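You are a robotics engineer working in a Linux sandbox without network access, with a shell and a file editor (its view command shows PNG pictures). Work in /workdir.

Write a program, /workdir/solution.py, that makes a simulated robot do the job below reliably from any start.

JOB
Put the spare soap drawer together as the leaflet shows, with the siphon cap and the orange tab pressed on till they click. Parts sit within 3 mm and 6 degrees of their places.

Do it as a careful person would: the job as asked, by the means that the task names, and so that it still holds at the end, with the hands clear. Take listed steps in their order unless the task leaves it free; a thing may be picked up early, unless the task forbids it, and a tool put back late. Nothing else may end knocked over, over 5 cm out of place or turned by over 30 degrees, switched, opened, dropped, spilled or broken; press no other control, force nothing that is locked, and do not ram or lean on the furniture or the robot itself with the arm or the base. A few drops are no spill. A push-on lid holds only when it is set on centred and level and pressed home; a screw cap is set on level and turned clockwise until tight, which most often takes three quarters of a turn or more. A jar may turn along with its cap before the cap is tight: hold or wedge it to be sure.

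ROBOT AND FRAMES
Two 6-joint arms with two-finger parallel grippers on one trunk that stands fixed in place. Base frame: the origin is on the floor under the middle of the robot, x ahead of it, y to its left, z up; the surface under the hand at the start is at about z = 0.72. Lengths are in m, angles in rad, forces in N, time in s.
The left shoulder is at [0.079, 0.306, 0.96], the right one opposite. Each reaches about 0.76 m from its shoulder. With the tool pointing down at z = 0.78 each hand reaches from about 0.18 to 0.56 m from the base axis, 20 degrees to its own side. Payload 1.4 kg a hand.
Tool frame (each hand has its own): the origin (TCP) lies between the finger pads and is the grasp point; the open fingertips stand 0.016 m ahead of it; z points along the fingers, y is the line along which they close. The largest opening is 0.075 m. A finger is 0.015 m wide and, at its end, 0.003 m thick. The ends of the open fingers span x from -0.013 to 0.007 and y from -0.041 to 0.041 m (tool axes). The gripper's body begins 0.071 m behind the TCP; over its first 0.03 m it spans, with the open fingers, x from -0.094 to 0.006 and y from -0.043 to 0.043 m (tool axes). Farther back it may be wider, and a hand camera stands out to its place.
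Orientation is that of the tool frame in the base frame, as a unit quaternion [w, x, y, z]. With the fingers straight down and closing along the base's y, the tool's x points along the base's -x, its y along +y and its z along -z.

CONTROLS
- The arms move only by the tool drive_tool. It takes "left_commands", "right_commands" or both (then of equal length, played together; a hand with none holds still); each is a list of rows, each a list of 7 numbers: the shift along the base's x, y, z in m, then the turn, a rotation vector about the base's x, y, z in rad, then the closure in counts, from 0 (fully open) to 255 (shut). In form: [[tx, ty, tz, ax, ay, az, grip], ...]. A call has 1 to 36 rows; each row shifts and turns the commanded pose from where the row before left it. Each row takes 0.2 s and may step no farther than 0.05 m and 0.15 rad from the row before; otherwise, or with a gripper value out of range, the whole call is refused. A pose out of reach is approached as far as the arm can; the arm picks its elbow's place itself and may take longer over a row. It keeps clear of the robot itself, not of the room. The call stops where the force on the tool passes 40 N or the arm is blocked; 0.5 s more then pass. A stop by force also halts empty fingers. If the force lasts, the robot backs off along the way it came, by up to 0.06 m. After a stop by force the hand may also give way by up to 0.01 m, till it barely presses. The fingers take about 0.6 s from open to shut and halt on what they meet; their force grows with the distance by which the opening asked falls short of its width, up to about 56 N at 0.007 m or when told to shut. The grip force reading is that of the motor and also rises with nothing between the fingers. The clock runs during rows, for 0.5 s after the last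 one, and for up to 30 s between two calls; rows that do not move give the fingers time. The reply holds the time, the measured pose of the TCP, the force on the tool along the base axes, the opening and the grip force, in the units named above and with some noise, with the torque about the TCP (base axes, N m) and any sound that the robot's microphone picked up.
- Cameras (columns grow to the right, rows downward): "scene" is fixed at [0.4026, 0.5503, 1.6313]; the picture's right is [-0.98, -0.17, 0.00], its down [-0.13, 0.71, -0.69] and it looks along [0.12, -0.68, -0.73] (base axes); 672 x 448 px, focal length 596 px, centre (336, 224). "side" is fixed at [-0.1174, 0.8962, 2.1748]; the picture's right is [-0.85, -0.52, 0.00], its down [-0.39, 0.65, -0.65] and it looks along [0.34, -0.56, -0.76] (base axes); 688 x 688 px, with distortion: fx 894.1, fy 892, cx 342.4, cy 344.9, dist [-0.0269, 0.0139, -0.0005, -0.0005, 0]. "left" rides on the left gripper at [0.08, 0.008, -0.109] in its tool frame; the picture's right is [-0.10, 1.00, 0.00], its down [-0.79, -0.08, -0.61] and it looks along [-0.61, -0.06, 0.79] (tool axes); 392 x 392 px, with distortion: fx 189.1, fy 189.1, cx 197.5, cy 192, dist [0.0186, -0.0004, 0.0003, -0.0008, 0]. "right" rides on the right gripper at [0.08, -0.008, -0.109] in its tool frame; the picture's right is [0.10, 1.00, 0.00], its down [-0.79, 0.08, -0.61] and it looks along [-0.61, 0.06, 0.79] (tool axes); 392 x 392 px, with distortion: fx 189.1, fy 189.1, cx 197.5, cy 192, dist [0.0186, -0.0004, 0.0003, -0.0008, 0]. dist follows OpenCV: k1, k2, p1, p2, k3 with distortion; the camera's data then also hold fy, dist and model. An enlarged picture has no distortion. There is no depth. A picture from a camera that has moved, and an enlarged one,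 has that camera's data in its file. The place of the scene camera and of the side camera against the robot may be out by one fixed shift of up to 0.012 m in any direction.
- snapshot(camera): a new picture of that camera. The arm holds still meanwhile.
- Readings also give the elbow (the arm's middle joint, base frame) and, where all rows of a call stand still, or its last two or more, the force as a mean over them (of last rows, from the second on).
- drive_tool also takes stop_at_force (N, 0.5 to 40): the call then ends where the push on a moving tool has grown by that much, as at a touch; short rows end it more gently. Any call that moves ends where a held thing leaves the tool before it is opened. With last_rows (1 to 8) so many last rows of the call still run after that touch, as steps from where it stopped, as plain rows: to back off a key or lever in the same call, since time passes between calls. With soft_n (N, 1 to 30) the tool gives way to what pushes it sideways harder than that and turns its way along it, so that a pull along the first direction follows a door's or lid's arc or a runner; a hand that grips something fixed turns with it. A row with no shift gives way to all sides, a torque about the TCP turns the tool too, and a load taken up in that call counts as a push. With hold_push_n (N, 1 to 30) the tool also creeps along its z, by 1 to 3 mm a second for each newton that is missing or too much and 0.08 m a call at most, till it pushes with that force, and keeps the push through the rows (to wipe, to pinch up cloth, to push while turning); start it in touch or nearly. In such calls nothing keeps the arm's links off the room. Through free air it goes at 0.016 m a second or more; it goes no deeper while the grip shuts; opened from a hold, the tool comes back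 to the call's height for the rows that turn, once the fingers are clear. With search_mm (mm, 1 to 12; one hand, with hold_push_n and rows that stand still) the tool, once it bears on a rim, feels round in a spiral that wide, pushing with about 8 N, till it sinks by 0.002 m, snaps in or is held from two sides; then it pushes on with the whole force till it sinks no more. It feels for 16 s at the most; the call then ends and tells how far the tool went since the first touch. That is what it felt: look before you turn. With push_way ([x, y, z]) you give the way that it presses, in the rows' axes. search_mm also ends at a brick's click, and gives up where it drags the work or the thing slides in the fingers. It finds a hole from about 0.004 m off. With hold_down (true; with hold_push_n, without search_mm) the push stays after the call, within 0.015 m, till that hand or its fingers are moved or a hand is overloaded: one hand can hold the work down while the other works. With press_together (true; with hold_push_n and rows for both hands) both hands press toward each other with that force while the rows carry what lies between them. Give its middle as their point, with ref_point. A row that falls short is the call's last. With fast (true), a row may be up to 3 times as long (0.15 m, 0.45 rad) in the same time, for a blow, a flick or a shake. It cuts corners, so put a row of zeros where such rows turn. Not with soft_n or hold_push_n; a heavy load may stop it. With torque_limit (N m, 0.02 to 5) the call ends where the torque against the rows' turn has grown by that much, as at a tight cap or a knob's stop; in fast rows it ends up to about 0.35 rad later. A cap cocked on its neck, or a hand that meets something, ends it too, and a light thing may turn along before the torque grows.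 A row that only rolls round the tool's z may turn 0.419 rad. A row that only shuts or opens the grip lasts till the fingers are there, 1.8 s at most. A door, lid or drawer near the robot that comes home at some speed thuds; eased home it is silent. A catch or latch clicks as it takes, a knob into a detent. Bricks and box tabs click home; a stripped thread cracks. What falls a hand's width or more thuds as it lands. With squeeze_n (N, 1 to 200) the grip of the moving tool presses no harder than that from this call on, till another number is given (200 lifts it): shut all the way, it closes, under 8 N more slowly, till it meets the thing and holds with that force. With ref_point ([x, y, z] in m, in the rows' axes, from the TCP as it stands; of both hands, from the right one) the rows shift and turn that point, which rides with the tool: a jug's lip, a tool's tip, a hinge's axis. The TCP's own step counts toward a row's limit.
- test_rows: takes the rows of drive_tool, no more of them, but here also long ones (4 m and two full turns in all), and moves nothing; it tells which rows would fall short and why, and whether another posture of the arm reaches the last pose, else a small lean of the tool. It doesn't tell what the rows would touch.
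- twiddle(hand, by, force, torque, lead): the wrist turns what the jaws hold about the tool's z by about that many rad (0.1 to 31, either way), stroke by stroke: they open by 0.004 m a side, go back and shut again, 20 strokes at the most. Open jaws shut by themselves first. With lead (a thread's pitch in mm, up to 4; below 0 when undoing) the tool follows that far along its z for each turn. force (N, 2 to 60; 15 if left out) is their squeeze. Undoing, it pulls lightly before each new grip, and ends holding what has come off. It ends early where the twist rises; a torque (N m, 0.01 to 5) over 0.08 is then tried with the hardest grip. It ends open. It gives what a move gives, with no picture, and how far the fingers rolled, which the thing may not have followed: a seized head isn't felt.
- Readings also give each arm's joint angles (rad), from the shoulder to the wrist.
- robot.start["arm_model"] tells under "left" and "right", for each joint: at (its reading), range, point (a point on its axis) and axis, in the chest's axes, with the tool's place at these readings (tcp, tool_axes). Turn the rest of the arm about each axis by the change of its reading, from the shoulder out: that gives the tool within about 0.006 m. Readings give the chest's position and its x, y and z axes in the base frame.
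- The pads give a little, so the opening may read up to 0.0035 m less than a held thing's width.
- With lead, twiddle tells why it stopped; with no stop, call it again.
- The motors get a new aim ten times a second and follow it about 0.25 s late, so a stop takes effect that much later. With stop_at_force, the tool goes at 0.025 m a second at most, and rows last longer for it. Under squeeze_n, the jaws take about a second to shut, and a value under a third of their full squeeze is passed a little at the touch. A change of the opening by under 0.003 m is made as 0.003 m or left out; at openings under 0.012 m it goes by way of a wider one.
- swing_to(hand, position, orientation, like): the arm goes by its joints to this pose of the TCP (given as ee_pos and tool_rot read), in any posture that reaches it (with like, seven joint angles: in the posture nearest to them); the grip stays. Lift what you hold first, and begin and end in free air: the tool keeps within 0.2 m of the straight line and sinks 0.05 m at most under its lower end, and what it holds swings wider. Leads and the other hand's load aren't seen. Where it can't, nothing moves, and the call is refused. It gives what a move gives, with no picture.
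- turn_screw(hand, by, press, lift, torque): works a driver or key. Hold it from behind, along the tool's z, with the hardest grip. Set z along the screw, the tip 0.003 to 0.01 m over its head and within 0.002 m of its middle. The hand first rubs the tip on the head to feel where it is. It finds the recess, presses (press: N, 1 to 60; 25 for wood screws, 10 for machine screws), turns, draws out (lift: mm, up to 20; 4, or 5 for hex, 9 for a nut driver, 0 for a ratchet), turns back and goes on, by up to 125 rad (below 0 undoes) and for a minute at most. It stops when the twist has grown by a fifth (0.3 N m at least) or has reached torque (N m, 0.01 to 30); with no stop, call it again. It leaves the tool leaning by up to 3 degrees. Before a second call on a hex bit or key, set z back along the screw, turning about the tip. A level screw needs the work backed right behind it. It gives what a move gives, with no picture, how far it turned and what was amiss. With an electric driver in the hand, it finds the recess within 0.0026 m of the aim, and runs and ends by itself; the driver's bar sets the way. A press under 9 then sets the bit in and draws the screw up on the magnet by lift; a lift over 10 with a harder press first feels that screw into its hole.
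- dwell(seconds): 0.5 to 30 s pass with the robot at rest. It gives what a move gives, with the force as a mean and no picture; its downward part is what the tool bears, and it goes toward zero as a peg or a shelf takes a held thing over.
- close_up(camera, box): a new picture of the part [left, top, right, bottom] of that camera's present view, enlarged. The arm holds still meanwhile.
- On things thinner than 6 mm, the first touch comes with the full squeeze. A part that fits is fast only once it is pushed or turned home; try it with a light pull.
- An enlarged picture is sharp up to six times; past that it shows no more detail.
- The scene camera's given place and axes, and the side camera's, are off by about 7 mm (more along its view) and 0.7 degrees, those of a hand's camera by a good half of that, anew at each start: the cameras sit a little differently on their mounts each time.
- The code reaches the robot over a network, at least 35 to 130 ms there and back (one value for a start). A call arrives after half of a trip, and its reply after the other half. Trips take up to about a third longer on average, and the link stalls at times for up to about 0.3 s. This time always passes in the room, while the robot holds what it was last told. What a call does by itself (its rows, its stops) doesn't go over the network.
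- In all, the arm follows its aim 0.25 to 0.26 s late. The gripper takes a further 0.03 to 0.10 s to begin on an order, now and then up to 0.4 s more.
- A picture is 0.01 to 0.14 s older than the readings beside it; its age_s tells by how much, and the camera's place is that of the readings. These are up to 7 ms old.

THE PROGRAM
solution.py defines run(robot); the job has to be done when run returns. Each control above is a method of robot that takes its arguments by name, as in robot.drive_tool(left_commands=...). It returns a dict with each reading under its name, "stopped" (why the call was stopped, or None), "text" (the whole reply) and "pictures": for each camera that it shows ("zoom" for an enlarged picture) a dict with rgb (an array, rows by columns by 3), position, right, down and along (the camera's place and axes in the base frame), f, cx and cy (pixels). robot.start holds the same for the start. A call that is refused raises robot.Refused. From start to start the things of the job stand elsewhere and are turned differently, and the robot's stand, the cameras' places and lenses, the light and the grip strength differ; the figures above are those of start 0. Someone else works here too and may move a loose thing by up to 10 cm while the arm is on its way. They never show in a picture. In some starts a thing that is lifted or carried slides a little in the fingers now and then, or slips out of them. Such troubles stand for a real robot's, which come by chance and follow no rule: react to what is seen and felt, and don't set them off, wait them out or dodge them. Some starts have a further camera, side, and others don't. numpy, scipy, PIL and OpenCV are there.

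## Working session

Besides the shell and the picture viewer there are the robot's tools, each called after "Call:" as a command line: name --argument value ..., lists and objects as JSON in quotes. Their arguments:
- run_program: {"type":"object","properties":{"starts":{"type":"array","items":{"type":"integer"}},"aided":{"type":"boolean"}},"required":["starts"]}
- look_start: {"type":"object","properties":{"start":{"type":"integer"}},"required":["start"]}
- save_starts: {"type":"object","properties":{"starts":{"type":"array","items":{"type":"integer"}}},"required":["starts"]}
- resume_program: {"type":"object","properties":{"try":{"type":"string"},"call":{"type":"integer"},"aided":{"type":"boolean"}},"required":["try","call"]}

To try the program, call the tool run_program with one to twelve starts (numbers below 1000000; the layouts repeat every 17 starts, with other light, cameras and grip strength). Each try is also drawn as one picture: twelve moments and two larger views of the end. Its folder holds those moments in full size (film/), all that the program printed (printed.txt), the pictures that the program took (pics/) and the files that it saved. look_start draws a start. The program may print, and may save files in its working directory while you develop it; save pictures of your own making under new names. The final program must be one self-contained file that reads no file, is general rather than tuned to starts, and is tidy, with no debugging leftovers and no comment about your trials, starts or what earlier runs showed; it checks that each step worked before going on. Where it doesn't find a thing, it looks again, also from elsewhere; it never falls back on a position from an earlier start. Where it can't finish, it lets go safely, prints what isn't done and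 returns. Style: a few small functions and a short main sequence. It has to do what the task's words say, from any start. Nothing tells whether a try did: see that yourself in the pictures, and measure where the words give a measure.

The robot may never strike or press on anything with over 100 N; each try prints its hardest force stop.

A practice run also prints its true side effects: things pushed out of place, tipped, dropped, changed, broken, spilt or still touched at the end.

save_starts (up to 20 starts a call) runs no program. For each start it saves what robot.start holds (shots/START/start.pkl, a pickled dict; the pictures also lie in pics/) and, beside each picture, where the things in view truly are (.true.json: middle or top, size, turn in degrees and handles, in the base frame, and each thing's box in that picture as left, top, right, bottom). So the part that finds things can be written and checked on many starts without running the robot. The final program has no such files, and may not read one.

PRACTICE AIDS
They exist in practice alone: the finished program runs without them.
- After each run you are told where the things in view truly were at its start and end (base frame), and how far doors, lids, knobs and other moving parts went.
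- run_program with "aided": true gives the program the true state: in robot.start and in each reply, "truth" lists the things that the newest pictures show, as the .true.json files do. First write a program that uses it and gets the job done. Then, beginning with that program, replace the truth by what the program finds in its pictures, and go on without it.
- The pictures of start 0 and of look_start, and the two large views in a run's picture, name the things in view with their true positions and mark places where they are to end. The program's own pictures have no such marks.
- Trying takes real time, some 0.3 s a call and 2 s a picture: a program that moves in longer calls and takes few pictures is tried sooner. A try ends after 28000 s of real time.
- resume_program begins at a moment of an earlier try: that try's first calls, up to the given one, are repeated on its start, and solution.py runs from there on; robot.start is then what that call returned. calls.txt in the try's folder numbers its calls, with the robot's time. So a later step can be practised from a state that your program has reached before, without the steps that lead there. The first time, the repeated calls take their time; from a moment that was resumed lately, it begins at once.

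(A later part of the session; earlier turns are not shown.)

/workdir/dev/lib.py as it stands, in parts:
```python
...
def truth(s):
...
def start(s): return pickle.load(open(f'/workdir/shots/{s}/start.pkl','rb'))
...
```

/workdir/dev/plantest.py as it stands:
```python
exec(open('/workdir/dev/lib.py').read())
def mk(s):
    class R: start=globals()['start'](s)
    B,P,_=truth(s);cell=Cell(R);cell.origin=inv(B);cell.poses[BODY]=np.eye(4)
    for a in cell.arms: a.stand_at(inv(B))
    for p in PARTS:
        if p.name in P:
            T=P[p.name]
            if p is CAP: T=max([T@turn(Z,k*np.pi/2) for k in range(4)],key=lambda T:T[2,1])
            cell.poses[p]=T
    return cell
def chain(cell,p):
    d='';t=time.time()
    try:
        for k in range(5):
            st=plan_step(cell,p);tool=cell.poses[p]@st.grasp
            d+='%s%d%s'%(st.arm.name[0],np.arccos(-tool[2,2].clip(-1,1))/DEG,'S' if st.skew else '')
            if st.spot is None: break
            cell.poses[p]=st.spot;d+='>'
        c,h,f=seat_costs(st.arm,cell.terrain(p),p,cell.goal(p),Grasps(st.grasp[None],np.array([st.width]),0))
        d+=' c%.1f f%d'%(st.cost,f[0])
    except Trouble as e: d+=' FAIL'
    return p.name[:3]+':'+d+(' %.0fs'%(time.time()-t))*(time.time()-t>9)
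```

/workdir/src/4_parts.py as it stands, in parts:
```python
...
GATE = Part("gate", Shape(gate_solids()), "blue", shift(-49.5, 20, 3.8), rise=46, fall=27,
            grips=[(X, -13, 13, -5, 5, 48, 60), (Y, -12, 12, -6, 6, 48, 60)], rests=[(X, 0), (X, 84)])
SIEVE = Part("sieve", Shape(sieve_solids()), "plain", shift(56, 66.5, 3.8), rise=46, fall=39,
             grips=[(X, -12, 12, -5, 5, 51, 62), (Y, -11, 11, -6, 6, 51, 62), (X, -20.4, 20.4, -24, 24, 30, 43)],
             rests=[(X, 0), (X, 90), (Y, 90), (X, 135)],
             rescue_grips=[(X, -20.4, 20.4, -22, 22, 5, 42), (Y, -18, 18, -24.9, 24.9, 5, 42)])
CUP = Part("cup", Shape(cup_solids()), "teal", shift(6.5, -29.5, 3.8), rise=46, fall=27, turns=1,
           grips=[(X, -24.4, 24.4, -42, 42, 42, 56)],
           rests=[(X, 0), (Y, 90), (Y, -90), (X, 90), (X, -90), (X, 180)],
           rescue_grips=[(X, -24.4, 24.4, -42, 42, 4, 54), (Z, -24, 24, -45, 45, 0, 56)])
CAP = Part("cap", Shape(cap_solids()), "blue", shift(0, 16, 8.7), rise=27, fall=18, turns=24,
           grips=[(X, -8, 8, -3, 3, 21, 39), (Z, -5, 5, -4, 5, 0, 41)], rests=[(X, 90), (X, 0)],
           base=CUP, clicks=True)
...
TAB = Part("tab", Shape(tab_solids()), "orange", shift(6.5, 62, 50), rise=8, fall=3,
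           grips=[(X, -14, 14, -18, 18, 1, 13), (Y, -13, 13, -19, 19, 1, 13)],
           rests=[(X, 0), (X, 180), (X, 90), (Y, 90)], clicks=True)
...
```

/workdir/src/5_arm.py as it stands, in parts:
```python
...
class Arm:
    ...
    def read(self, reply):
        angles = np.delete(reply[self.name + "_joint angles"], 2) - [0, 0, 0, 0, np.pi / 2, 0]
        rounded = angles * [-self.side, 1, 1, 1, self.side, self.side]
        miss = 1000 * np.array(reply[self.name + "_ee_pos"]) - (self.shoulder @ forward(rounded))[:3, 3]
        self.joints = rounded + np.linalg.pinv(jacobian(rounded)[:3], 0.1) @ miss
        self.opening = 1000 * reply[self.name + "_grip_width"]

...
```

```bash
cd /workdir && cat src/2_shapes.py src/3_vision.py; cat dev/lib.py dev/sum.sh dev/lg.sh dev/pa.sh; cp -r src dev/src_ctx7_begin
```

```text
# ---------------------------------------------------------------- shapes

Solid = namedtuple("Solid", "edges planes corners")
SAMPLE_STEP = 2.0


def edge(start, end, face_a, face_b, radius=0.0):
    """Samples of an edge, each: point, direction, normals of its two faces, rounding radius."""
    count = max(1, int(norm(end - start) / SAMPLE_STEP + 0.37))
    points = start + np.outer((np.arange(count) + 0.5) / count, end - start)
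    return np.c_[points, np.tile(np.r_[unit(end - start), face_a, face_b, radius], (count, 1))]


def frustum(low, high, radius=0.0, ends=(True, True)):
    """The solid between two level rectangles, each given as (z, x0, x1, y0, y1)."""
    inset = radius * np.array([[1, 1, -1, 1, -1], [-1, 1, -1, 1, -1]])
    lo, hi = (np.array([[r[i], r[j], r[0]] for i, j in ((2, 4), (1, 4), (1, 3), (2, 3))])
              for r in np.array([low, high], float) + inset)
    sides = unit(np.cross(np.roll(lo, -1, 0) - lo, hi - lo))
    edges = [edge(lo[i], hi[i], sides[i], sides[i - 1], radius) for i in range(4)]
    for ring, face, wanted in zip((lo, hi), (-Z, Z), ends):
        edges += [edge(ring[i], ring[(i + 1) % 4], sides[i], face, radius) for i in range(4) if wanted]
    normals, corners = np.vstack([sides, sides, Z, -Z]), np.vstack([lo, hi])
    planes = np.c_[normals, (corners @ normals.T).max(0) + 0.7 * radius]
    return Solid(np.vstack(edges), planes, corners + radius * np.sign(corners - corners.mean(0)))


def box(x0, x1, y0, y1, z0, z1, radius=0.0):
    return frustum((z0, x0, x1, y0, y1), (z1, x0, x1, y0, y1), radius)


def block(width, depth, z0, z1, radius=0.0, x=0.0, y=0.0):
    return box(x - width / 2, x + width / 2, y - depth / 2, y + depth / 2, z0, z1, radius)


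def wedge(width, depth, z0, z1, flare, x=0.0, y=0.0, ends=(True, True)):
    """A block whose lower end is smaller by flare = (in x, in y) on each side."""
    top = np.array([z1, x - width / 2, x + width / 2, y - depth / 2, y + depth / 2])
    return frustum(top + [z0 - z1, flare[0], -flare[0], flare[1], -flare[1]], top, ends=ends)


def tub(width, depth, z0, z1, wall):
    x, y = (width - wall) / 2, (depth - wall) / 2
    return ([block(wall, depth, z0, z1, x=side * x) for side in (-1, 1)]
            + [block(width - 2 * wall, wall, z0, z1, y=side * y) for side in (-1, 1)])


def rod(radius, z0, z1, x=0.0, y=0.0, rounding=0.0, bore=0.0):
    """An upright cylinder, with a rounded top and a bore from below if asked."""
    angles = np.arange(24) * np.pi / 12
    out, one = np.c_[np.cos(angles), np.sin(angles), 0 * angles], np.ones((24, 1))
    foot, head = np.array([x, y, z0], float), np.array([x, y, z1 - rounding], float)
    edges = [edge(foot, head, a, b, radius) for a in (X, -X) for b in (Y, -Y)]
    rings = [(foot, radius, -Z, 1, 0), (head, radius - rounding, Z, 1, rounding)]
    for centre, size, face, side, soft in rings + [(foot, bore, -Z, -1, 0)] * (bore > 0):
        edges.append(np.c_[centre + size * out, np.cross(Z, out), one * face, side * out, one * soft])
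    normals = np.vstack([out[::3], Z, -Z])
    limits = np.r_[out[::3] @ foot + 0.9 * radius, z1 - 0.3 * rounding, -z0]
    corners = np.vstack([foot + radius * out[::3], head + rounding * Z + radius * out[::3]])
    return Solid(np.vstack(edges), np.c_[normals, limits], corners)


class Shape:
    """A union of convex solids that knows which of its edges show from where."""

    def __init__(self, solids):
        self.solids = solids
        self.planes = np.array([solid.planes for solid in solids])
        self.corners = np.vstack([solid.corners for solid in solids])
        self.middle = (self.corners.min(0) + self.corners.max(0)) / 2
        self.size = norm(np.ptp(self.corners, axis=0))
        edges = np.vstack([solid.edges[~self.buried(solid.edges, k)] for k, solid in enumerate(solids)])
        self.points, self.ways, self.face_a, self.face_b, self.radii = np.split(edges, [3, 6, 9, 12], 1)

    def buried(self, edges, owner):
        """Which edge samples vanish in a joint with another solid."""
        others = np.delete(self.planes, owner, 0)
        a, b = edges[:, 6:9], edges[:, 9:12]
        surface = edges[:, :3] + 0.75 * edges[:, 12:] * (a + b)
        probes = np.array([surface + 0.05 * way for way in (a - b, b - a, a + b)])
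        return (np.einsum("pnk,sfk->pnsf", probes, others[..., :3]) < others[..., 3]).all(3).any((0, 2))

    def hides(self, points, eye):
        at_points = np.tensordot(points, self.planes[..., :3], (1, 2)) - self.planes[..., 3]
        fall = at_points - (self.planes[..., :3] @ eye - self.planes[..., 3]) + 1e-9
        crossing = at_points / fall
        enter, leave = np.where(fall > 0, crossing, 0).max(2), np.where(fall < 0, crossing, 1).min(2)
        return (enter.clip(0) < leave.clip(None, 1)).any(1)

    def outline(self, eye, stride=1):
        """Visible edge points, their directions, and points on the surface just inside them."""
        points, ways, a, b, radii = (v[::stride] for v in (self.points, self.ways, self.face_a,
                                                           self.face_b, self.radii))
        sight, sine = unit(eye - points), radii / norm(eye - points, axis=1, keepdims=True)
        out = unit(np.cross(ways, sight))
        out *= np.where((out * (a + b)).sum(1, keepdims=True) < 0, -1, 1)
        facing_a, facing_b = (a * sight).sum(1), (b * sight).sum(1)
        points = points + radii * (out * np.sqrt(1 - sine.clip(0, 1) ** 2) + sine * sight)
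        shown = np.where(radii[:, 0] > 0, facing_a * facing_b < 0, np.maximum(facing_a, facing_b) > 0.03)
        shown[shown] = ~self.hides((points + 0.2 * (a + b))[shown], eye)
        return points[shown], ways[shown], (points - 2.5 * out)[shown]


def body_solids():
    walls = [(-80, -77, -75, 95), (77, 80, -75, 95), (-77, 77, 92, 95), (-22, -18.5, -75, 92),
             (31.5, 35, -75, 92), (-18.5, 31.5, 16, 92), (35, 77, 38, 41), (-80, 80, -95, -89.3),
             (-80, 80, -80.7, -75), (-80, -56.3, -89.3, -80.7), (-43.7, 43.7, -89.3, -80.7),
             (56.3, 80, -89.3, -80.7)]
    ribs = [block(4, 3, 3, 48, x=x, y=y) for x in (-75, -24) for y in (16.15, 23.85)]
    stub = wedge(8, 14, 50, 58, (-1.25, -1.25), 6.5, 62)
    return [box(*wall, 0.7, 50) for wall in walls] + ribs + [stub, box(-77, 77, -75, 92, 0.7, 3.8)]


def gate_solids():
    return [wedge(53.6, 4, 0, 3, (1.2, 1.2), ends=(True, False)), block(53.6, 4, 3, 47), block(26, 12, 47, 61, 2)]


def sieve_solids():
    return tub(40.8, 49.8, 2.4, 44, 2.3) + [wedge(40.8, 49.8, 0, 2.4, (2.4, 2.4)),
                                            block(36.2, 6, 2.4, 50), block(24, 12, 50, 63, 2)]


def cup_solids():
    return tub(48.8, 89.8, 1.8, 56, 2.8) + [wedge(48.8, 89.8, 0, 1.8, (1.8, 1.8)),
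                                            rod(4, 6, 36, y=16, rounding=1.5), rod(7.6, 1.8, 6, y=16)]


def cap_solids():
    return [rod(8, 0, 41, rounding=2, bore=4.3)]


def grid_solids():
    bars = [block(width, 90, 5.4, 9, x=x) for width, x in ((7, -21), (15, 0), (7, 21))]
    spans = ((-45, -34.5), (-29.5, -24.5), (-19.5, 19.5), (24.5, 29.5), (34.5, 45))
    webs = [box(x - 5, x + 5, y0, y1, 5.4, 9) for x in (-12.5, 12.5) for y0, y1 in spans]
    return bars + webs + [block(12, 32, 7, 22, 2), wedge(42, 83, 0, 5.4, (1, 1))]


def tab_solids():
    return [block(28, 38, 0, 9), block(28, 38, 7, 14, 1.5)]


def panel_solids():
    pegs = [block(12, 8, 30, 48.5, x=x, y=10.6) for x in (-50, 50)]
    tips = [wedge(12, 8, 27, 30, (1.3, 1.3), x, 10.6, (True, False)) for x in (-50, 50)]
    return [box(-90, 90, -14, 0, 0, 68, 3), box(-70, 70, 0, 19.6, 48.5, 53.7)] + pegs + tips


FINGER = np.array([(-55, -95, 6.6, 3.4, 25.1), (-40, -54.8, 6.1, 2.7, 19.5),
                   (-11.7, -28.7, 6.3, 0.7, 7.3), (15.2, -6, 5.6, 0, 3)])


@lru_cache(64)
def fingers(opening):
    """Both fingers in the tool frame. FINGER lists cross sections: z, x0, x1, inner y, outer y."""
    one = FINGER + [0, 0, 0, opening / 2, opening / 2]
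    other = one[:, [0, 1, 2, 4, 3]] * [1, 1, 1, -1, -1]
    return Shape([frustum(f[k], f[k + 1], ends=(False, k == 2)) for f in (one, other) for k in range(3)])
# ---------------------------------------------------------------- pictures

class View:
    """A picture, its camera's pose in the world, and the (shape, pose) pairs that may hide things."""

    def __init__(self, picture, pose, screens=(), scale=1.0):
        self.picture, self.pose, self.screens = picture, pose, list(screens)
        rgb = cv2.resize(picture["rgb"].astype(np.float32), None, fx=scale, fy=scale,
                         interpolation=cv2.INTER_AREA)
        self.image = cv2.GaussianBlur(rgb + 12, (0, 0), 0.7)
        self.size = np.array(self.image.shape[1::-1])
        self.focal = scale * np.array([picture["f"], picture.get("fy", picture["f"])])
        self.centre = scale * np.array([picture["cx"], picture["cy"]])
        self.lens = picture.get("dist", np.zeros(5))
        self.maps = {}

    def scaled(self, scale):
        return View(self.picture, self.pose, self.screens, min(1.0, scale))

    def project(self, points):
        local = moved(inv(self.pose), np.atleast_2d(points))
        x, y = (local[:, :2] / local[:, 2:].clip(1)).clip(-2, 2).T
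        k1, k2, p1, p2, k3 = self.lens
        r2 = x * x + y * y
        radial = 1 + r2 * (k1 + r2 * (k2 + r2 * k3))
        return self.centre + self.focal * np.c_[x * radial + 2 * p1 * x * y + p2 * (r2 + 2 * x * x),
                                                y * radial + 2 * p2 * x * y + p1 * (r2 + 2 * y * y)]

    def shows(self, points, margin=4):
        pixels = self.project(points)
        return ((pixels > margin) & (pixels < self.size - margin)).all(1)

    def zoom_at(self, point):
        """Pixels per mm at a point."""
        return self.focal[0] / max(20.0, moved(inv(self.pose), point)[2])

    def clear(self, points, shape):
        """Which points are in the picture and not hidden by any other shape."""
        free = self.shows(points)
        for screen, pose in self.screens:
            if screen is not shape:
                back = inv(pose)
                free[free] = ~screen.hides(moved(back, points[free]), moved(back, self.pose[:3, 3]))
        return free

    def edges_near(self, pixels, normals, sigma):
        """Offset along each normal to the likeliest edge, and that edge's contrast."""
        steps = np.arange(-int(2.5 * sigma) - 2, int(2.5 * sigma) + 2.01, 0.5)
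        line = pixels[:, None] + steps[:, None] * normals[:, None] - 0.5
        along = normals[:, None, ::-1] * [-1, 1]
        profile = np.mean([cv2.remap(self.image, (line + k * along).astype(np.float32), None,
                                     cv2.INTER_LINEAR, borderMode=cv2.BORDER_REPLICATE)
                           for k in range(-2, 3)], 0)
        rise = profile[:, 2:] - profile[:, :-2]
        slope = np.sqrt(rise.mean(2) ** 2 + 9 * rise.var(2))
        before, here, after = slope[:, :-2], slope[:, 1:-1], slope[:, 2:]
        contrast = here / profile[:, 2:-2].mean(2) * ((here > before) & (here >= after))
        best = (np.sqrt(contrast) * np.exp(-0.5 * (steps[2:-2] / sigma) ** 2)).argmax(1)
        pick = np.arange(len(pixels)), best
        fine = (before - after)[pick] / ((before - 2 * here + after)[pick] - 1e-9)
        return steps[2:-2][best] + 0.25 * fine.clip(-1, 1), contrast[pick]

    def edge_maps(self):
        """Edge strength for eight directions."""
        if "edges" not in self.maps:
            log = cv2.GaussianBlur(np.log(self.image), (0, 0), 0.6)
            dx, dy = cv2.Sobel(log, -1, 1, 0) / 8, cv2.Sobel(log, -1, 0, 1) / 8
            slopes = np.array([norm(dx * np.cos(a) + dy * np.sin(a), axis=2)
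                               for a in np.arange(8) * np.pi / 8], np.float32)
            pure = (slopes - 1.5 * np.roll(slopes, 4, 0)).clip(0)
            self.maps["edges"] = np.array([cv2.GaussianBlur(m / (m + 0.04), (0, 0), 1.0) for m in pure])
        return self.maps["edges"]


def reported_pose(picture):
    return frame(1000 * np.array(picture["position"]), picture["right"], picture["down"], picture["along"])


def seen_edges(view, shape, pose):
    """The shape's edge points that the view should show, and their normals in the picture."""
    points, ways, _ = shape.outline(moved(inv(pose), view.pose[:3, 3]))
    spots = moved(pose, points)
    run = view.project(moved(pose, points + ways)) - view.project(spots)
    keep = view.clear(spots, shape) & (norm(run, axis=1) > 0.25 * view.zoom_at(moved(pose, shape.middle)))
    return points[keep], unit(run[keep, ::-1] * [1, -1])


Fit = namedtuple("Fit", "pose score count")
Sighting = namedtuple("Sighting", "view shape pose signs")


def twisted(centre, twist):
    """The motion that a twist about a frame's origin and axes stands for."""
    return centre @ nudged(np.eye(4), twist) @ inv(centre)


def adjust(sightings, centre, twists, spread, reach):
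    """Finds twists that pull the shapes' edges onto those in the pictures, from up to twice `reach` off.

    Each shape moves by the sum of the twists times its signs; `spread` tells how large they may well be.
    """
    stiffness, found = np.diag(1 / np.ravel(spread) ** 2), Fit(twists, 0.0, 0)
    for sigma in np.r_[np.geomspace(reach, 0.3, 3 + int(2 * np.log2(reach / 0.3))), 0.3]:
        matches = [m for m in (match(sighting, centre, twists, sigma) for sighting in sightings) if m]
        for _ in range(3 * bool(matches)):
            miss, slopes, trust = map(np.concatenate, zip(*(m(twists) for m in matches)))
            pull = slopes.T * 0.3 * trust / (1 + 4 * miss ** 2)
            step = np.linalg.solve(pull @ slopes + stiffness, pull @ miss + stiffness @ twists.ravel())
            twists = twists - step.reshape(-1, 6)
            found = Fit(twists, np.mean(trust * (abs(miss) < 1)), len(miss))
    return found


def match(sighting, centre, twists, sigma):
    """Pairs edge points with picture edges; gives a function of the twists: misses, slopes, trust."""
    view, shape, start, signs = sighting
    pose = twisted(centre, signs @ twists) @ start
    points, normals = seen_edges(view, shape, pose)
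    if len(points) < 8:
        return None
    sigma = max(1.0, sigma * view.zoom_at(moved(pose, shape.middle)))
    pixels = view.project(moved(pose, points))
    offsets, contrast = view.edges_near(pixels, normals, sigma)

    def misses(trial):
        motion = twisted(centre, signs @ trial)
        spots = moved(motion @ start, points)
        at = [((view.project(spots + step) - pixels) * normals).sum(1) for step in (0, *centre[:3, :3].T / 100)]
        push = 100 * (np.transpose(at[1:]) - at[0][:, None])
        slopes = np.c_[push, np.cross((spots - (motion @ centre)[:3, 3]) @ centre[:3, :3], push)]
        return (at[0] - offsets) / sigma, np.kron(signs, slopes) / sigma, contrast / (contrast + 0.02)
    return misses


def fit(shape, pose, views, reach, spread):
    """The pose nearby in which the shape best suits the views."""
    centre = shift(*moved(pose, shape.middle))
    found = adjust([Sighting(view, shape, pose, [1]) for view in views], centre, np.zeros((1, 6)), spread, reach)
    return found._replace(pose=twisted(centre, found.pose[0]) @ pose)


def crispness(view, shape, pose):
    """How much more contrast than mere grain lies right under the shape's edges."""
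    points, normals = seen_edges(view, shape, pose)
    offsets, contrast = view.edges_near(view.project(moved(pose, points)), normals, 1.5)
    return np.sum(contrast.clip(0, 0.2) * (abs(offsets) < 1.5) - 0.04)


def slide(view, shape, pose, radius, way, colour=None):
    """Slides the outline over the picture: "level", "across" the sight or "round" the camera; gives score and pose."""
    eye, middle = view.pose[:3, 3], moved(pose, shape.middle)
    points, ways, inner = shape.outline(moved(inv(pose), eye), len(shape.points) // 300 + 1)
    reach = int(radius * view.zoom_at(middle)) + 1
    pixels = view.project(moved(pose, points))
    run = view.project(moved(pose, points + ways)) - pixels
    bins = np.round(np.arctan2(run[:, 0], -run[:, 1]) * 8 / np.pi).astype(int) % 8
    scores = windows(view, "edges", bins, pixels, reach)
    if colour:
        scores = scores * windows(view, colour, 0, view.project(moved(pose, inner[::3])), reach)
    row, column = np.unravel_index(scores.argmax(), scores.shape)
    place, target = middle, view.project(middle)[0] + [column - reach, row - reach]
    plane = AXES[:2] if way == "level" and unit(eye - middle)[2] > 0.3 else view.pose[:3, :2].T
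    for _ in range(3):
        here, *beside = view.project([place, *(place + plane)])
        place = place + np.linalg.lstsq(np.transpose(beside - here), target - here)[0] @ plane
    swing = twisted(shift(*eye), np.r_[0, 0, 0, np.cross(unit(middle - eye), unit(place - eye))])
    return scores.max(), (swing if way == "round" else shift(*(place - middle))) @ pose


def windows(view, kind, layers, pixels, reach):
    """The mean of a map's square neighbourhoods round the given pixels."""
    rim = 64 * (reach // 32 + 1)
    if (kind, rim) not in view.maps:
        maps = view.edge_maps() if kind == "edges" else colour_map(view, kind)[None]
        view.maps[kind, rim] = np.pad(maps, ((0, 0), (rim, rim), (rim, rim)))
    x, y = (pixels.clip(-reach - 1, view.size + reach) + rim - reach).astype(int).T
    return sliding_window_view(view.maps[kind, rim], (2 * reach + 1,) * 2, (1, 2))[layers, y, x].mean(0)


def ranked(trials):
    return sorted(trials, key=lambda trial: -trial[0])


def evidence(found):
    return found.count * (found.score - 0.45)


def spun(shape, pose, angle):
    """The pose turned about the most upright of the shape's own axes, through its middle."""
    axis = AXES[abs(pose[2, :3]).argmax()]
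    return pose @ shift(*shape.middle) @ turn(axis, angle) @ shift(*-shape.middle)


def refine(shape, pose, views, spread):
    """Fits from the pose and from a wall's thickness beside it, since parallel edges look alike."""
    best = fit(shape, pose, views, 2.0, spread)
    for _ in range(3 * (best.score < 0.82)):
        starts = [shift(*step) @ best.pose for step in 2.5 * np.vstack([AXES, -AXES])]
        rival = max((fit(shape, start, views, 1.2, spread) for start in starts), key=evidence)
        if rival.score < best.score + 0.02:
            break
        best = rival
    return best


def search(shape, guesses, views, radius, spread, way="level", tries=4):
    """Slides each guess over the first view, fits the most promising to all views and gives the best."""
    first, likeliest = views[0], guesses[len(guesses) // 2]
    coarse = first.scaled(0.9 / first.zoom_at(moved(likeliest, shape.middle)))
    trials = ranked(slide(coarse, shape, guess, radius, way) for guess in guesses)
    starts = [likeliest] + [pose for _, pose in trials[:tries]]
    best = max((fit(shape, pose, views, np.clip(shape.size / 50, 2.0, 4.5), spread) for pose in starts), key=evidence)
    return refine(shape, best.pose, views, spread)


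def along_sight(view, shape, pose, depths, rolls=(0,)):
    """The pose at other depths along the line of sight and rolled about it."""
    middle = moved(pose, shape.middle)
    sight = unit(middle - view.pose[:3, 3])
    return [shift(*(middle + depth * sight)) @ turn(sight, roll * DEG) @ shift(*-middle) @ pose
            for depth in depths for roll in rolls]


TINTS = {"blue": (-0.33, 0.43, 0.36), "teal": (-0.52, -0.04, 0.36),
         "orange": (0.55, -0.64, 0.36), "plain": (0.01, -0.02, 0.22)}


def colour_map(view, colour):
    """How well each pixel fits a colour (log red/green, log blue/green, tolerance); known things count less."""
    red, green, blue = np.log(view.image).transpose(2, 0, 1)
    u, v, tolerance = TINTS[colour]
    distance = np.hypot((red - green).clip(-0.6, 0.6) - u, (blue - green).clip(-0.7, 0.55) - v)
    unknown = np.ones_like(distance)
    for shape, pose in view.screens:
        for solid in shape.solids * (shape is not FIXTURES):
            cv2.fillConvexPoly(unknown, cv2.convexHull(view.project(moved(pose, solid.corners)).astype(np.int32)), 0.4)
    return unknown * np.exp(-(distance / tolerance) ** 4)
import glob,pickle,json,time,sys,os
for _f in sorted(glob.glob('/workdir/src/*.py')): exec(compile(open(_f).read(),_f,'exec'))
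np.set_printoptions(precision=2,suppress=True,linewidth=190)
def montage(ims,name='/workdir/m1.png',n=3,k=1):
    h=max(i.shape[0] for i in ims);w=max(i.shape[1] for i in ims);m=(len(ims)+n-1)//n
    M=np.zeros((h*m,w*n,3),np.uint8)
    for j,i in enumerate(ims): M[j//n*h:j//n*h+i.shape[0],j%n*w:j%n*w+i.shape[1]]=i
    cv2.imwrite(name,cv2.resize(M[...,::-1],None,fx=k,fy=k,interpolation=cv2.INTER_AREA if k<1 else cv2.INTER_CUBIC))
def gam(i,g=.7): return (255*(i/255.)**g).astype(np.uint8)
def draw(v,items,k=1,col=(255,0,0),text=None):
    im=cv2.resize(gam(v.picture['rgb']),None,fx=k,fy=k,interpolation=cv2.INTER_CUBIC)
    for sh,T in items:
        for u in v.project(moved(T,seen_edges(v,sh,T)[0]))*k-.5: cv2.circle(im,(int(u[0]*16),int(u[1]*16)),12,col,-1,cv2.LINE_AA,4)
    if text: cv2.putText(im,text,(4,16),0,.5,(255,255,0),1)
    return im
def truth(s):
    d={}
    for f in glob.glob(f'/workdir/shots/{s}/pics/*.true.json'):
        for t in json.load(open(f))['things']: d[t['name'].split()[-1]]=t
    g=d['gate'];B=shift(*g['centre'][:2]*np.array([1e3,1e3]),729)@turn(Z,g['yaw']*DEG)@shift(170,-220.5)@turn(Z,-90*DEG)
    if 'body' in d: B[:2,3]=np.array(d['body']['centre'][:2])*1e3
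    out={}
    for k,t in d.items():
        if k in('gate','sieve','cup','cap','grid','tab','panel'):
            T=shift(t['centre'][0]*1e3,t['centre'][1]*1e3,729)@turn(Z,t['yaw']*DEG)
            if k=='panel': T=T@shift(0,-3)
            if k=='cap': T=T@shift(0,0,t['centre'][2]*1e3-729)@turn(Y,90*DEG)@shift(0,0,-20.5)
            out[k]=inv(B)@T
    return B,out,d
def start(s): return pickle.load(open(f'/workdir/shots/{s}/start.pkl','rb'))
def pic(path):
    d=json.load(open(path+'.json'));d['rgb']=cv2.imread(path+'.png')[...,::-1].copy();return d
def runpic(run,call):
    cs=[int(l.split()[0]) for l in open(f'/workdir/runs/{run}/calls.txt') if l.split()[-1] in('snapshot','close_up')]
    fs=sorted([f[:-4] for f in glob.glob(f'/workdir/runs/{run}/pics/*.png') if '/000_' not in f],key=lambda f:int(f.split('/')[-1].split('_')[0]))
    return pic(fs[cs.index(call)])
def runview(run,call):
    p=runpic(run,call);B=truth(int(run.split('start')[1])%17)[0];return View(p,inv(B)@reported_pose(p))
def bodyview(run,call):
    v=runview(run,call);s=search(BODY.shape,along_sight(v,BODY.shape,np.eye(4),range(-30,31,10),range(-6,7,2)),[v],50,FREE,level=False,tries=5)
    return View(v.picture,inv(s.pose)@v.pose,[(BODY.shape,np.eye(4))])
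def fitdims(make,p,groups,n=3):
    """groups: list of [views, pose]; Gauss-Newton on the score of dims by coordinate search"""
    def cost(p):
        sh=Shape(make(*p));c=[]
        for g in groups:
            T=fit(sh,g[1],g[0],.6,FREE).pose
            for v in g[0]:
                m=match(Sighting(v,sh,T,[1]),T,np.zeros((1,6)),.5)
                if m: r,_,t=m(np.zeros((1,6)));c.append(t/(1+6*r*r))
        return -np.concatenate(c).mean()
    p=np.array(p,float);c=cost(p)
    for st in (1,.5,.25)[:n]:
        for i in range(len(p)):
            for d in (st,-st):
                for _ in range(6):
                    q=p.copy();q[i]+=d;k=cost(q)
                    if k<c-1e-4: p,c=q,k
                    else: break
        print(st,p,round(c,3))
    return p
class _Replay:
    def __init__(s,run):
        s.start=dict(start(int(run.split('start')[1])%17));s.start['pictures']={f.split('_')[-1][:-4]:pic(f[:-4]) for f in glob.glob(f'/workdir/runs/{run}/pics/000_*.png')}
def restore(run,call,kind=None):
    """Cell in the last dumped state at or before the call"""
    S=[s for s in pickle.load(open(f'/workdir/runs/{run}/states.pkl','rb')) if s['call']<=call and kind in(None,s['kind'])][-1];st=S['state']
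    c=Cell(_Replay(run));P={p.name:p for p in [*PARTS,BODY]}
    c.cameras=st['cameras'];c.origin=st['origin'];c.poses={P[k]:v for k,v in st['poses'].items()};c.done={P[k]:v for k,v in st['done'].items()};c.known_heading={P[k] for k in st['known']}
    for a,d in zip(c.arms,st['arms']): vars(a).update(d);a.part=P.get(d['part'])
    return c
def camof(run,call):
    p=runpic(run,call);R=_Replay(run).start['pictures']
    for k in('scene','side'):
        if k in R and np.allclose(R[k]['position'],p['position'],atol=1e-3): return k
def cview(c,run,call): return c.view(camof(run,call),runpic(run,call))
def g_(a,b): return np.round(gap(a,b)*np.repeat([1,1/DEG],3),1)
#!/bin/bash
# one line per start: steps with call numbers
cd /workdir/runs
for d in $1_start*; do echo "== $d snaps $(grep -c 'heard: snap' $d/log.txt) thuds $(grep -c 'heard: thud' $d/log.txt) side $(ls $d/pics | grep -c 000_side.png)"
awk '/ADV/{if($3!=p){printf "| %s%s ",$3,$1;p=$3}} />> (set_down|drag|press|seat)/{printf "%s ",$3} /SLIP/{printf "SLIP%s ",$1} /CATCHUP/{printf "CU "} /^Trying/{printf "T "} />> find/&&seen{printf "find-%s ",$4} />> take/{seen=1} END{print ""}' $d/log.txt
grep -v '^\[' $d/log.txt | cut -c1-170 | uniq -c | sed 's/^ *//' | tail -${2:-8}; done
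#!/bin/bash
# usage: lg.sh run [level] ; level 0 = outline, 1 = + LOAD/line_up, 2 = everything but fits
f=/workdir/runs/$1/log.txt
case ${2:-0} in
0) grep -v -E "#[0-9]+ |learn|^\[[0-9]+\]   |LOAD|HELD|LOC|>> (find|plan_step|check_seat|let_go)" $f;;
1) grep -v -E "#[0-9]+ |learn|  glide|  grip|  sink_to|>> (find|plan_step|check_seat)" $f;;
2) grep -v -E "#[0-9]+ |learn" $f;;
3) cat $f;;
esac | awk -v a=${3:-0} -v b=${4:-99999} '{if(match($0,/^\[[0-9]+\]/)) n=substr($0,2,RLENGTH-2)+0; if(n>=a&&n<=b) print}' | sed -e 's/  */ /g' | cut -c1-190
cd /workdir; export OMP_NUM_THREADS=1 OPENBLAS_NUM_THREADS=1
(python3 dev/planall.py 1 13 0 2 3 4 6 7 8 > /tmp/a.txt 2>&1 &  python3 dev/planall.py 5 14 9 10 11 12 15 16 > /tmp/b.txt 2>&1; wait); cat /tmp/a.txt /tmp/b.txt
```

```bash
cd /workdir && grep -h -B3 -A1 "heard: snap" runs/025_*/log.txt | grep -E "bear|snap" | cut -c1-120 | awk '/snap/{getline; print}' | tr '\n' ';' | sed 's/  */ /g'; echo; grep -n "blocked" runs/025_start1/log.txt | cut -c1-250; cat dev/planall.py; python3 - <<'P'
exec(open('dev/lib.py').read())
for s in range(17):
    B,o,d=truth(s)
    f=lambda p:round(min(norm((B@p)[:2,3]-[60,y]) for y in(300,-300)))
    print(s,'tab',f(TAB.place),'cap',f(CUP.place@CAP.place),'sieve',f(SIEVE.place),'gate',f(GATE.place),'side' in start(s)['pictures'],end=' | ')
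P
```

```text
[567] bear calls 2 23 moved [ 0.5 0.1 -1.5 -0. -0. -0.1];[359] bear calls 2 12 moved [ 0.4 0.6 -1.4 0.1 0. -0.1];[475] bear calls 2 18 moved [-0.8 -1. -1.2 0. 0. 0.1];[318] bear calls 2 18 moved [-1.1 -1.7 -3.1 -0.6 0.2 0.1];[438] bear calls 2 18 moved [ 1.4 -0. -1.5 0. 0. -0.1];[354] bear calls 2 23 moved [-0.6 -0.5 -1.1 -0.3 -0.1 0.1];[495] bear calls 2 18 moved [-0.2 -0.7 -1.4 1.1 0.5 0.2];[548] bear calls 2 12 moved [-0.5 -1.3 -1.1 -0. 0.1 -0. ];[672] bear calls 2 18 moved [ 0. -0.4 -1.1 -0.1 0. -0. ];[495] bear calls 2 18 moved [-0.2 -1.2 -1. -0.1 -0. 0. ];[618] bear calls 2 18 moved [-0.2 -0.8 -1.5 0.1 0.2 -0. ];[513] bear calls 2 12 moved [ 0.1 -0.6 -1.5 0.6 0.5 -1.4];[686] bear calls 2 18 moved [-1.3 -0.3 -1.9 0.2 0.2 0.3];[474] bear calls 2 12 moved [-1.4 -0.1 -1.3 -0.5 0.2 0.1];[790] bear calls 2 12 moved [ 1. -0.3 -1.5 0.3 -0.2 0. ];
942:[707] TEXT ['stopped in row 21 (right hand): the arm was blocked (hand on something outside); the commanded pose is now the measured one']
943:Trying again: the right arm was stopped: stopped in row 21 (right hand): the arm was blocked (hand on something outside); the commanded pose is now the measured one.
exec(open('/workdir/dev/plantest.py').read())
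import resource
for s in map(int,sys.argv[1:]):
    cell=mk(s);o=[]
    for p in PARTS:
        for _ in range(5):
            st=plan_pull(cell,p) or plan_clearing(cell,p)
            if not st: break
            if st.part is BODY: cell.poses[BODY]=st.spot;o.append('PULL %s%d x%d c%.1f %d'%(st.arm.name[0],np.arccos(-st.grasp[2,2])/DEG,st.grasp[0,3],st.cost,st.spot[1,3]));continue
            sp=free_spots(cell,st.part,st.part.rests[:1],400);c=reach_costs(st.arm,cell.terrain(st.part),sp@st.grasp,st.width+7,25,3)+4*spot_costs(cell,st.part,sp)
            cell.poses[st.part]=sp[c.argmin()];o.append('CLEAR '+st.part.name)
        o.append(chain(cell,p))
        cell.poses[p]=cell.goal(p)
        if p.clicks:
            try: a,t,_=plan_press(cell,p);o[-1]+=' P%d'%(np.arccos(-t[2,2])/DEG)
            except Trouble: o[-1]+=' PFAIL'
        cell.done[p]=inv(cell.poses[BODY])@cell.poses.pop(p)
    print(s,*o,sep='|',flush=True)
0 tab 617 cap 546 sieve 607 gate 600 True | 1 tab 740 cap 673 sieve 747 gate 678 True | 2 tab 622 cap 560 sieve 601 gate 621 True | 3 tab 600 cap 538 sieve 587 gate 535 True | 4 tab 577 cap 511 sieve 605 gate 516 True | 5 tab 731 cap 657 sieve 729 gate 681 True | 6 tab 575 cap 512 sieve 556 gate 572 True | 7 tab 658 cap 593 sieve 687 gate 595 True | 8 tab 651 cap 584 sieve 636 gate 641 True | 9 tab 639 cap 570 sieve 635 gate 579 True | 10 tab 579 cap 519 sieve 555 gate 565 True | 11 tab 632 cap 564 sieve 618 gate 620 True | 12 tab 609 cap 544 sieve 626 gate 546 True | 13 tab 661 cap 595 sieve 645 gate 653 True | 14 tab 665 cap 593 sieve 659 gate 643 True | 15 tab 567 cap 507 sieve 600 gate 501 True | 16 tab 604 cap 535 sieve 607 gate 544 True | 
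```

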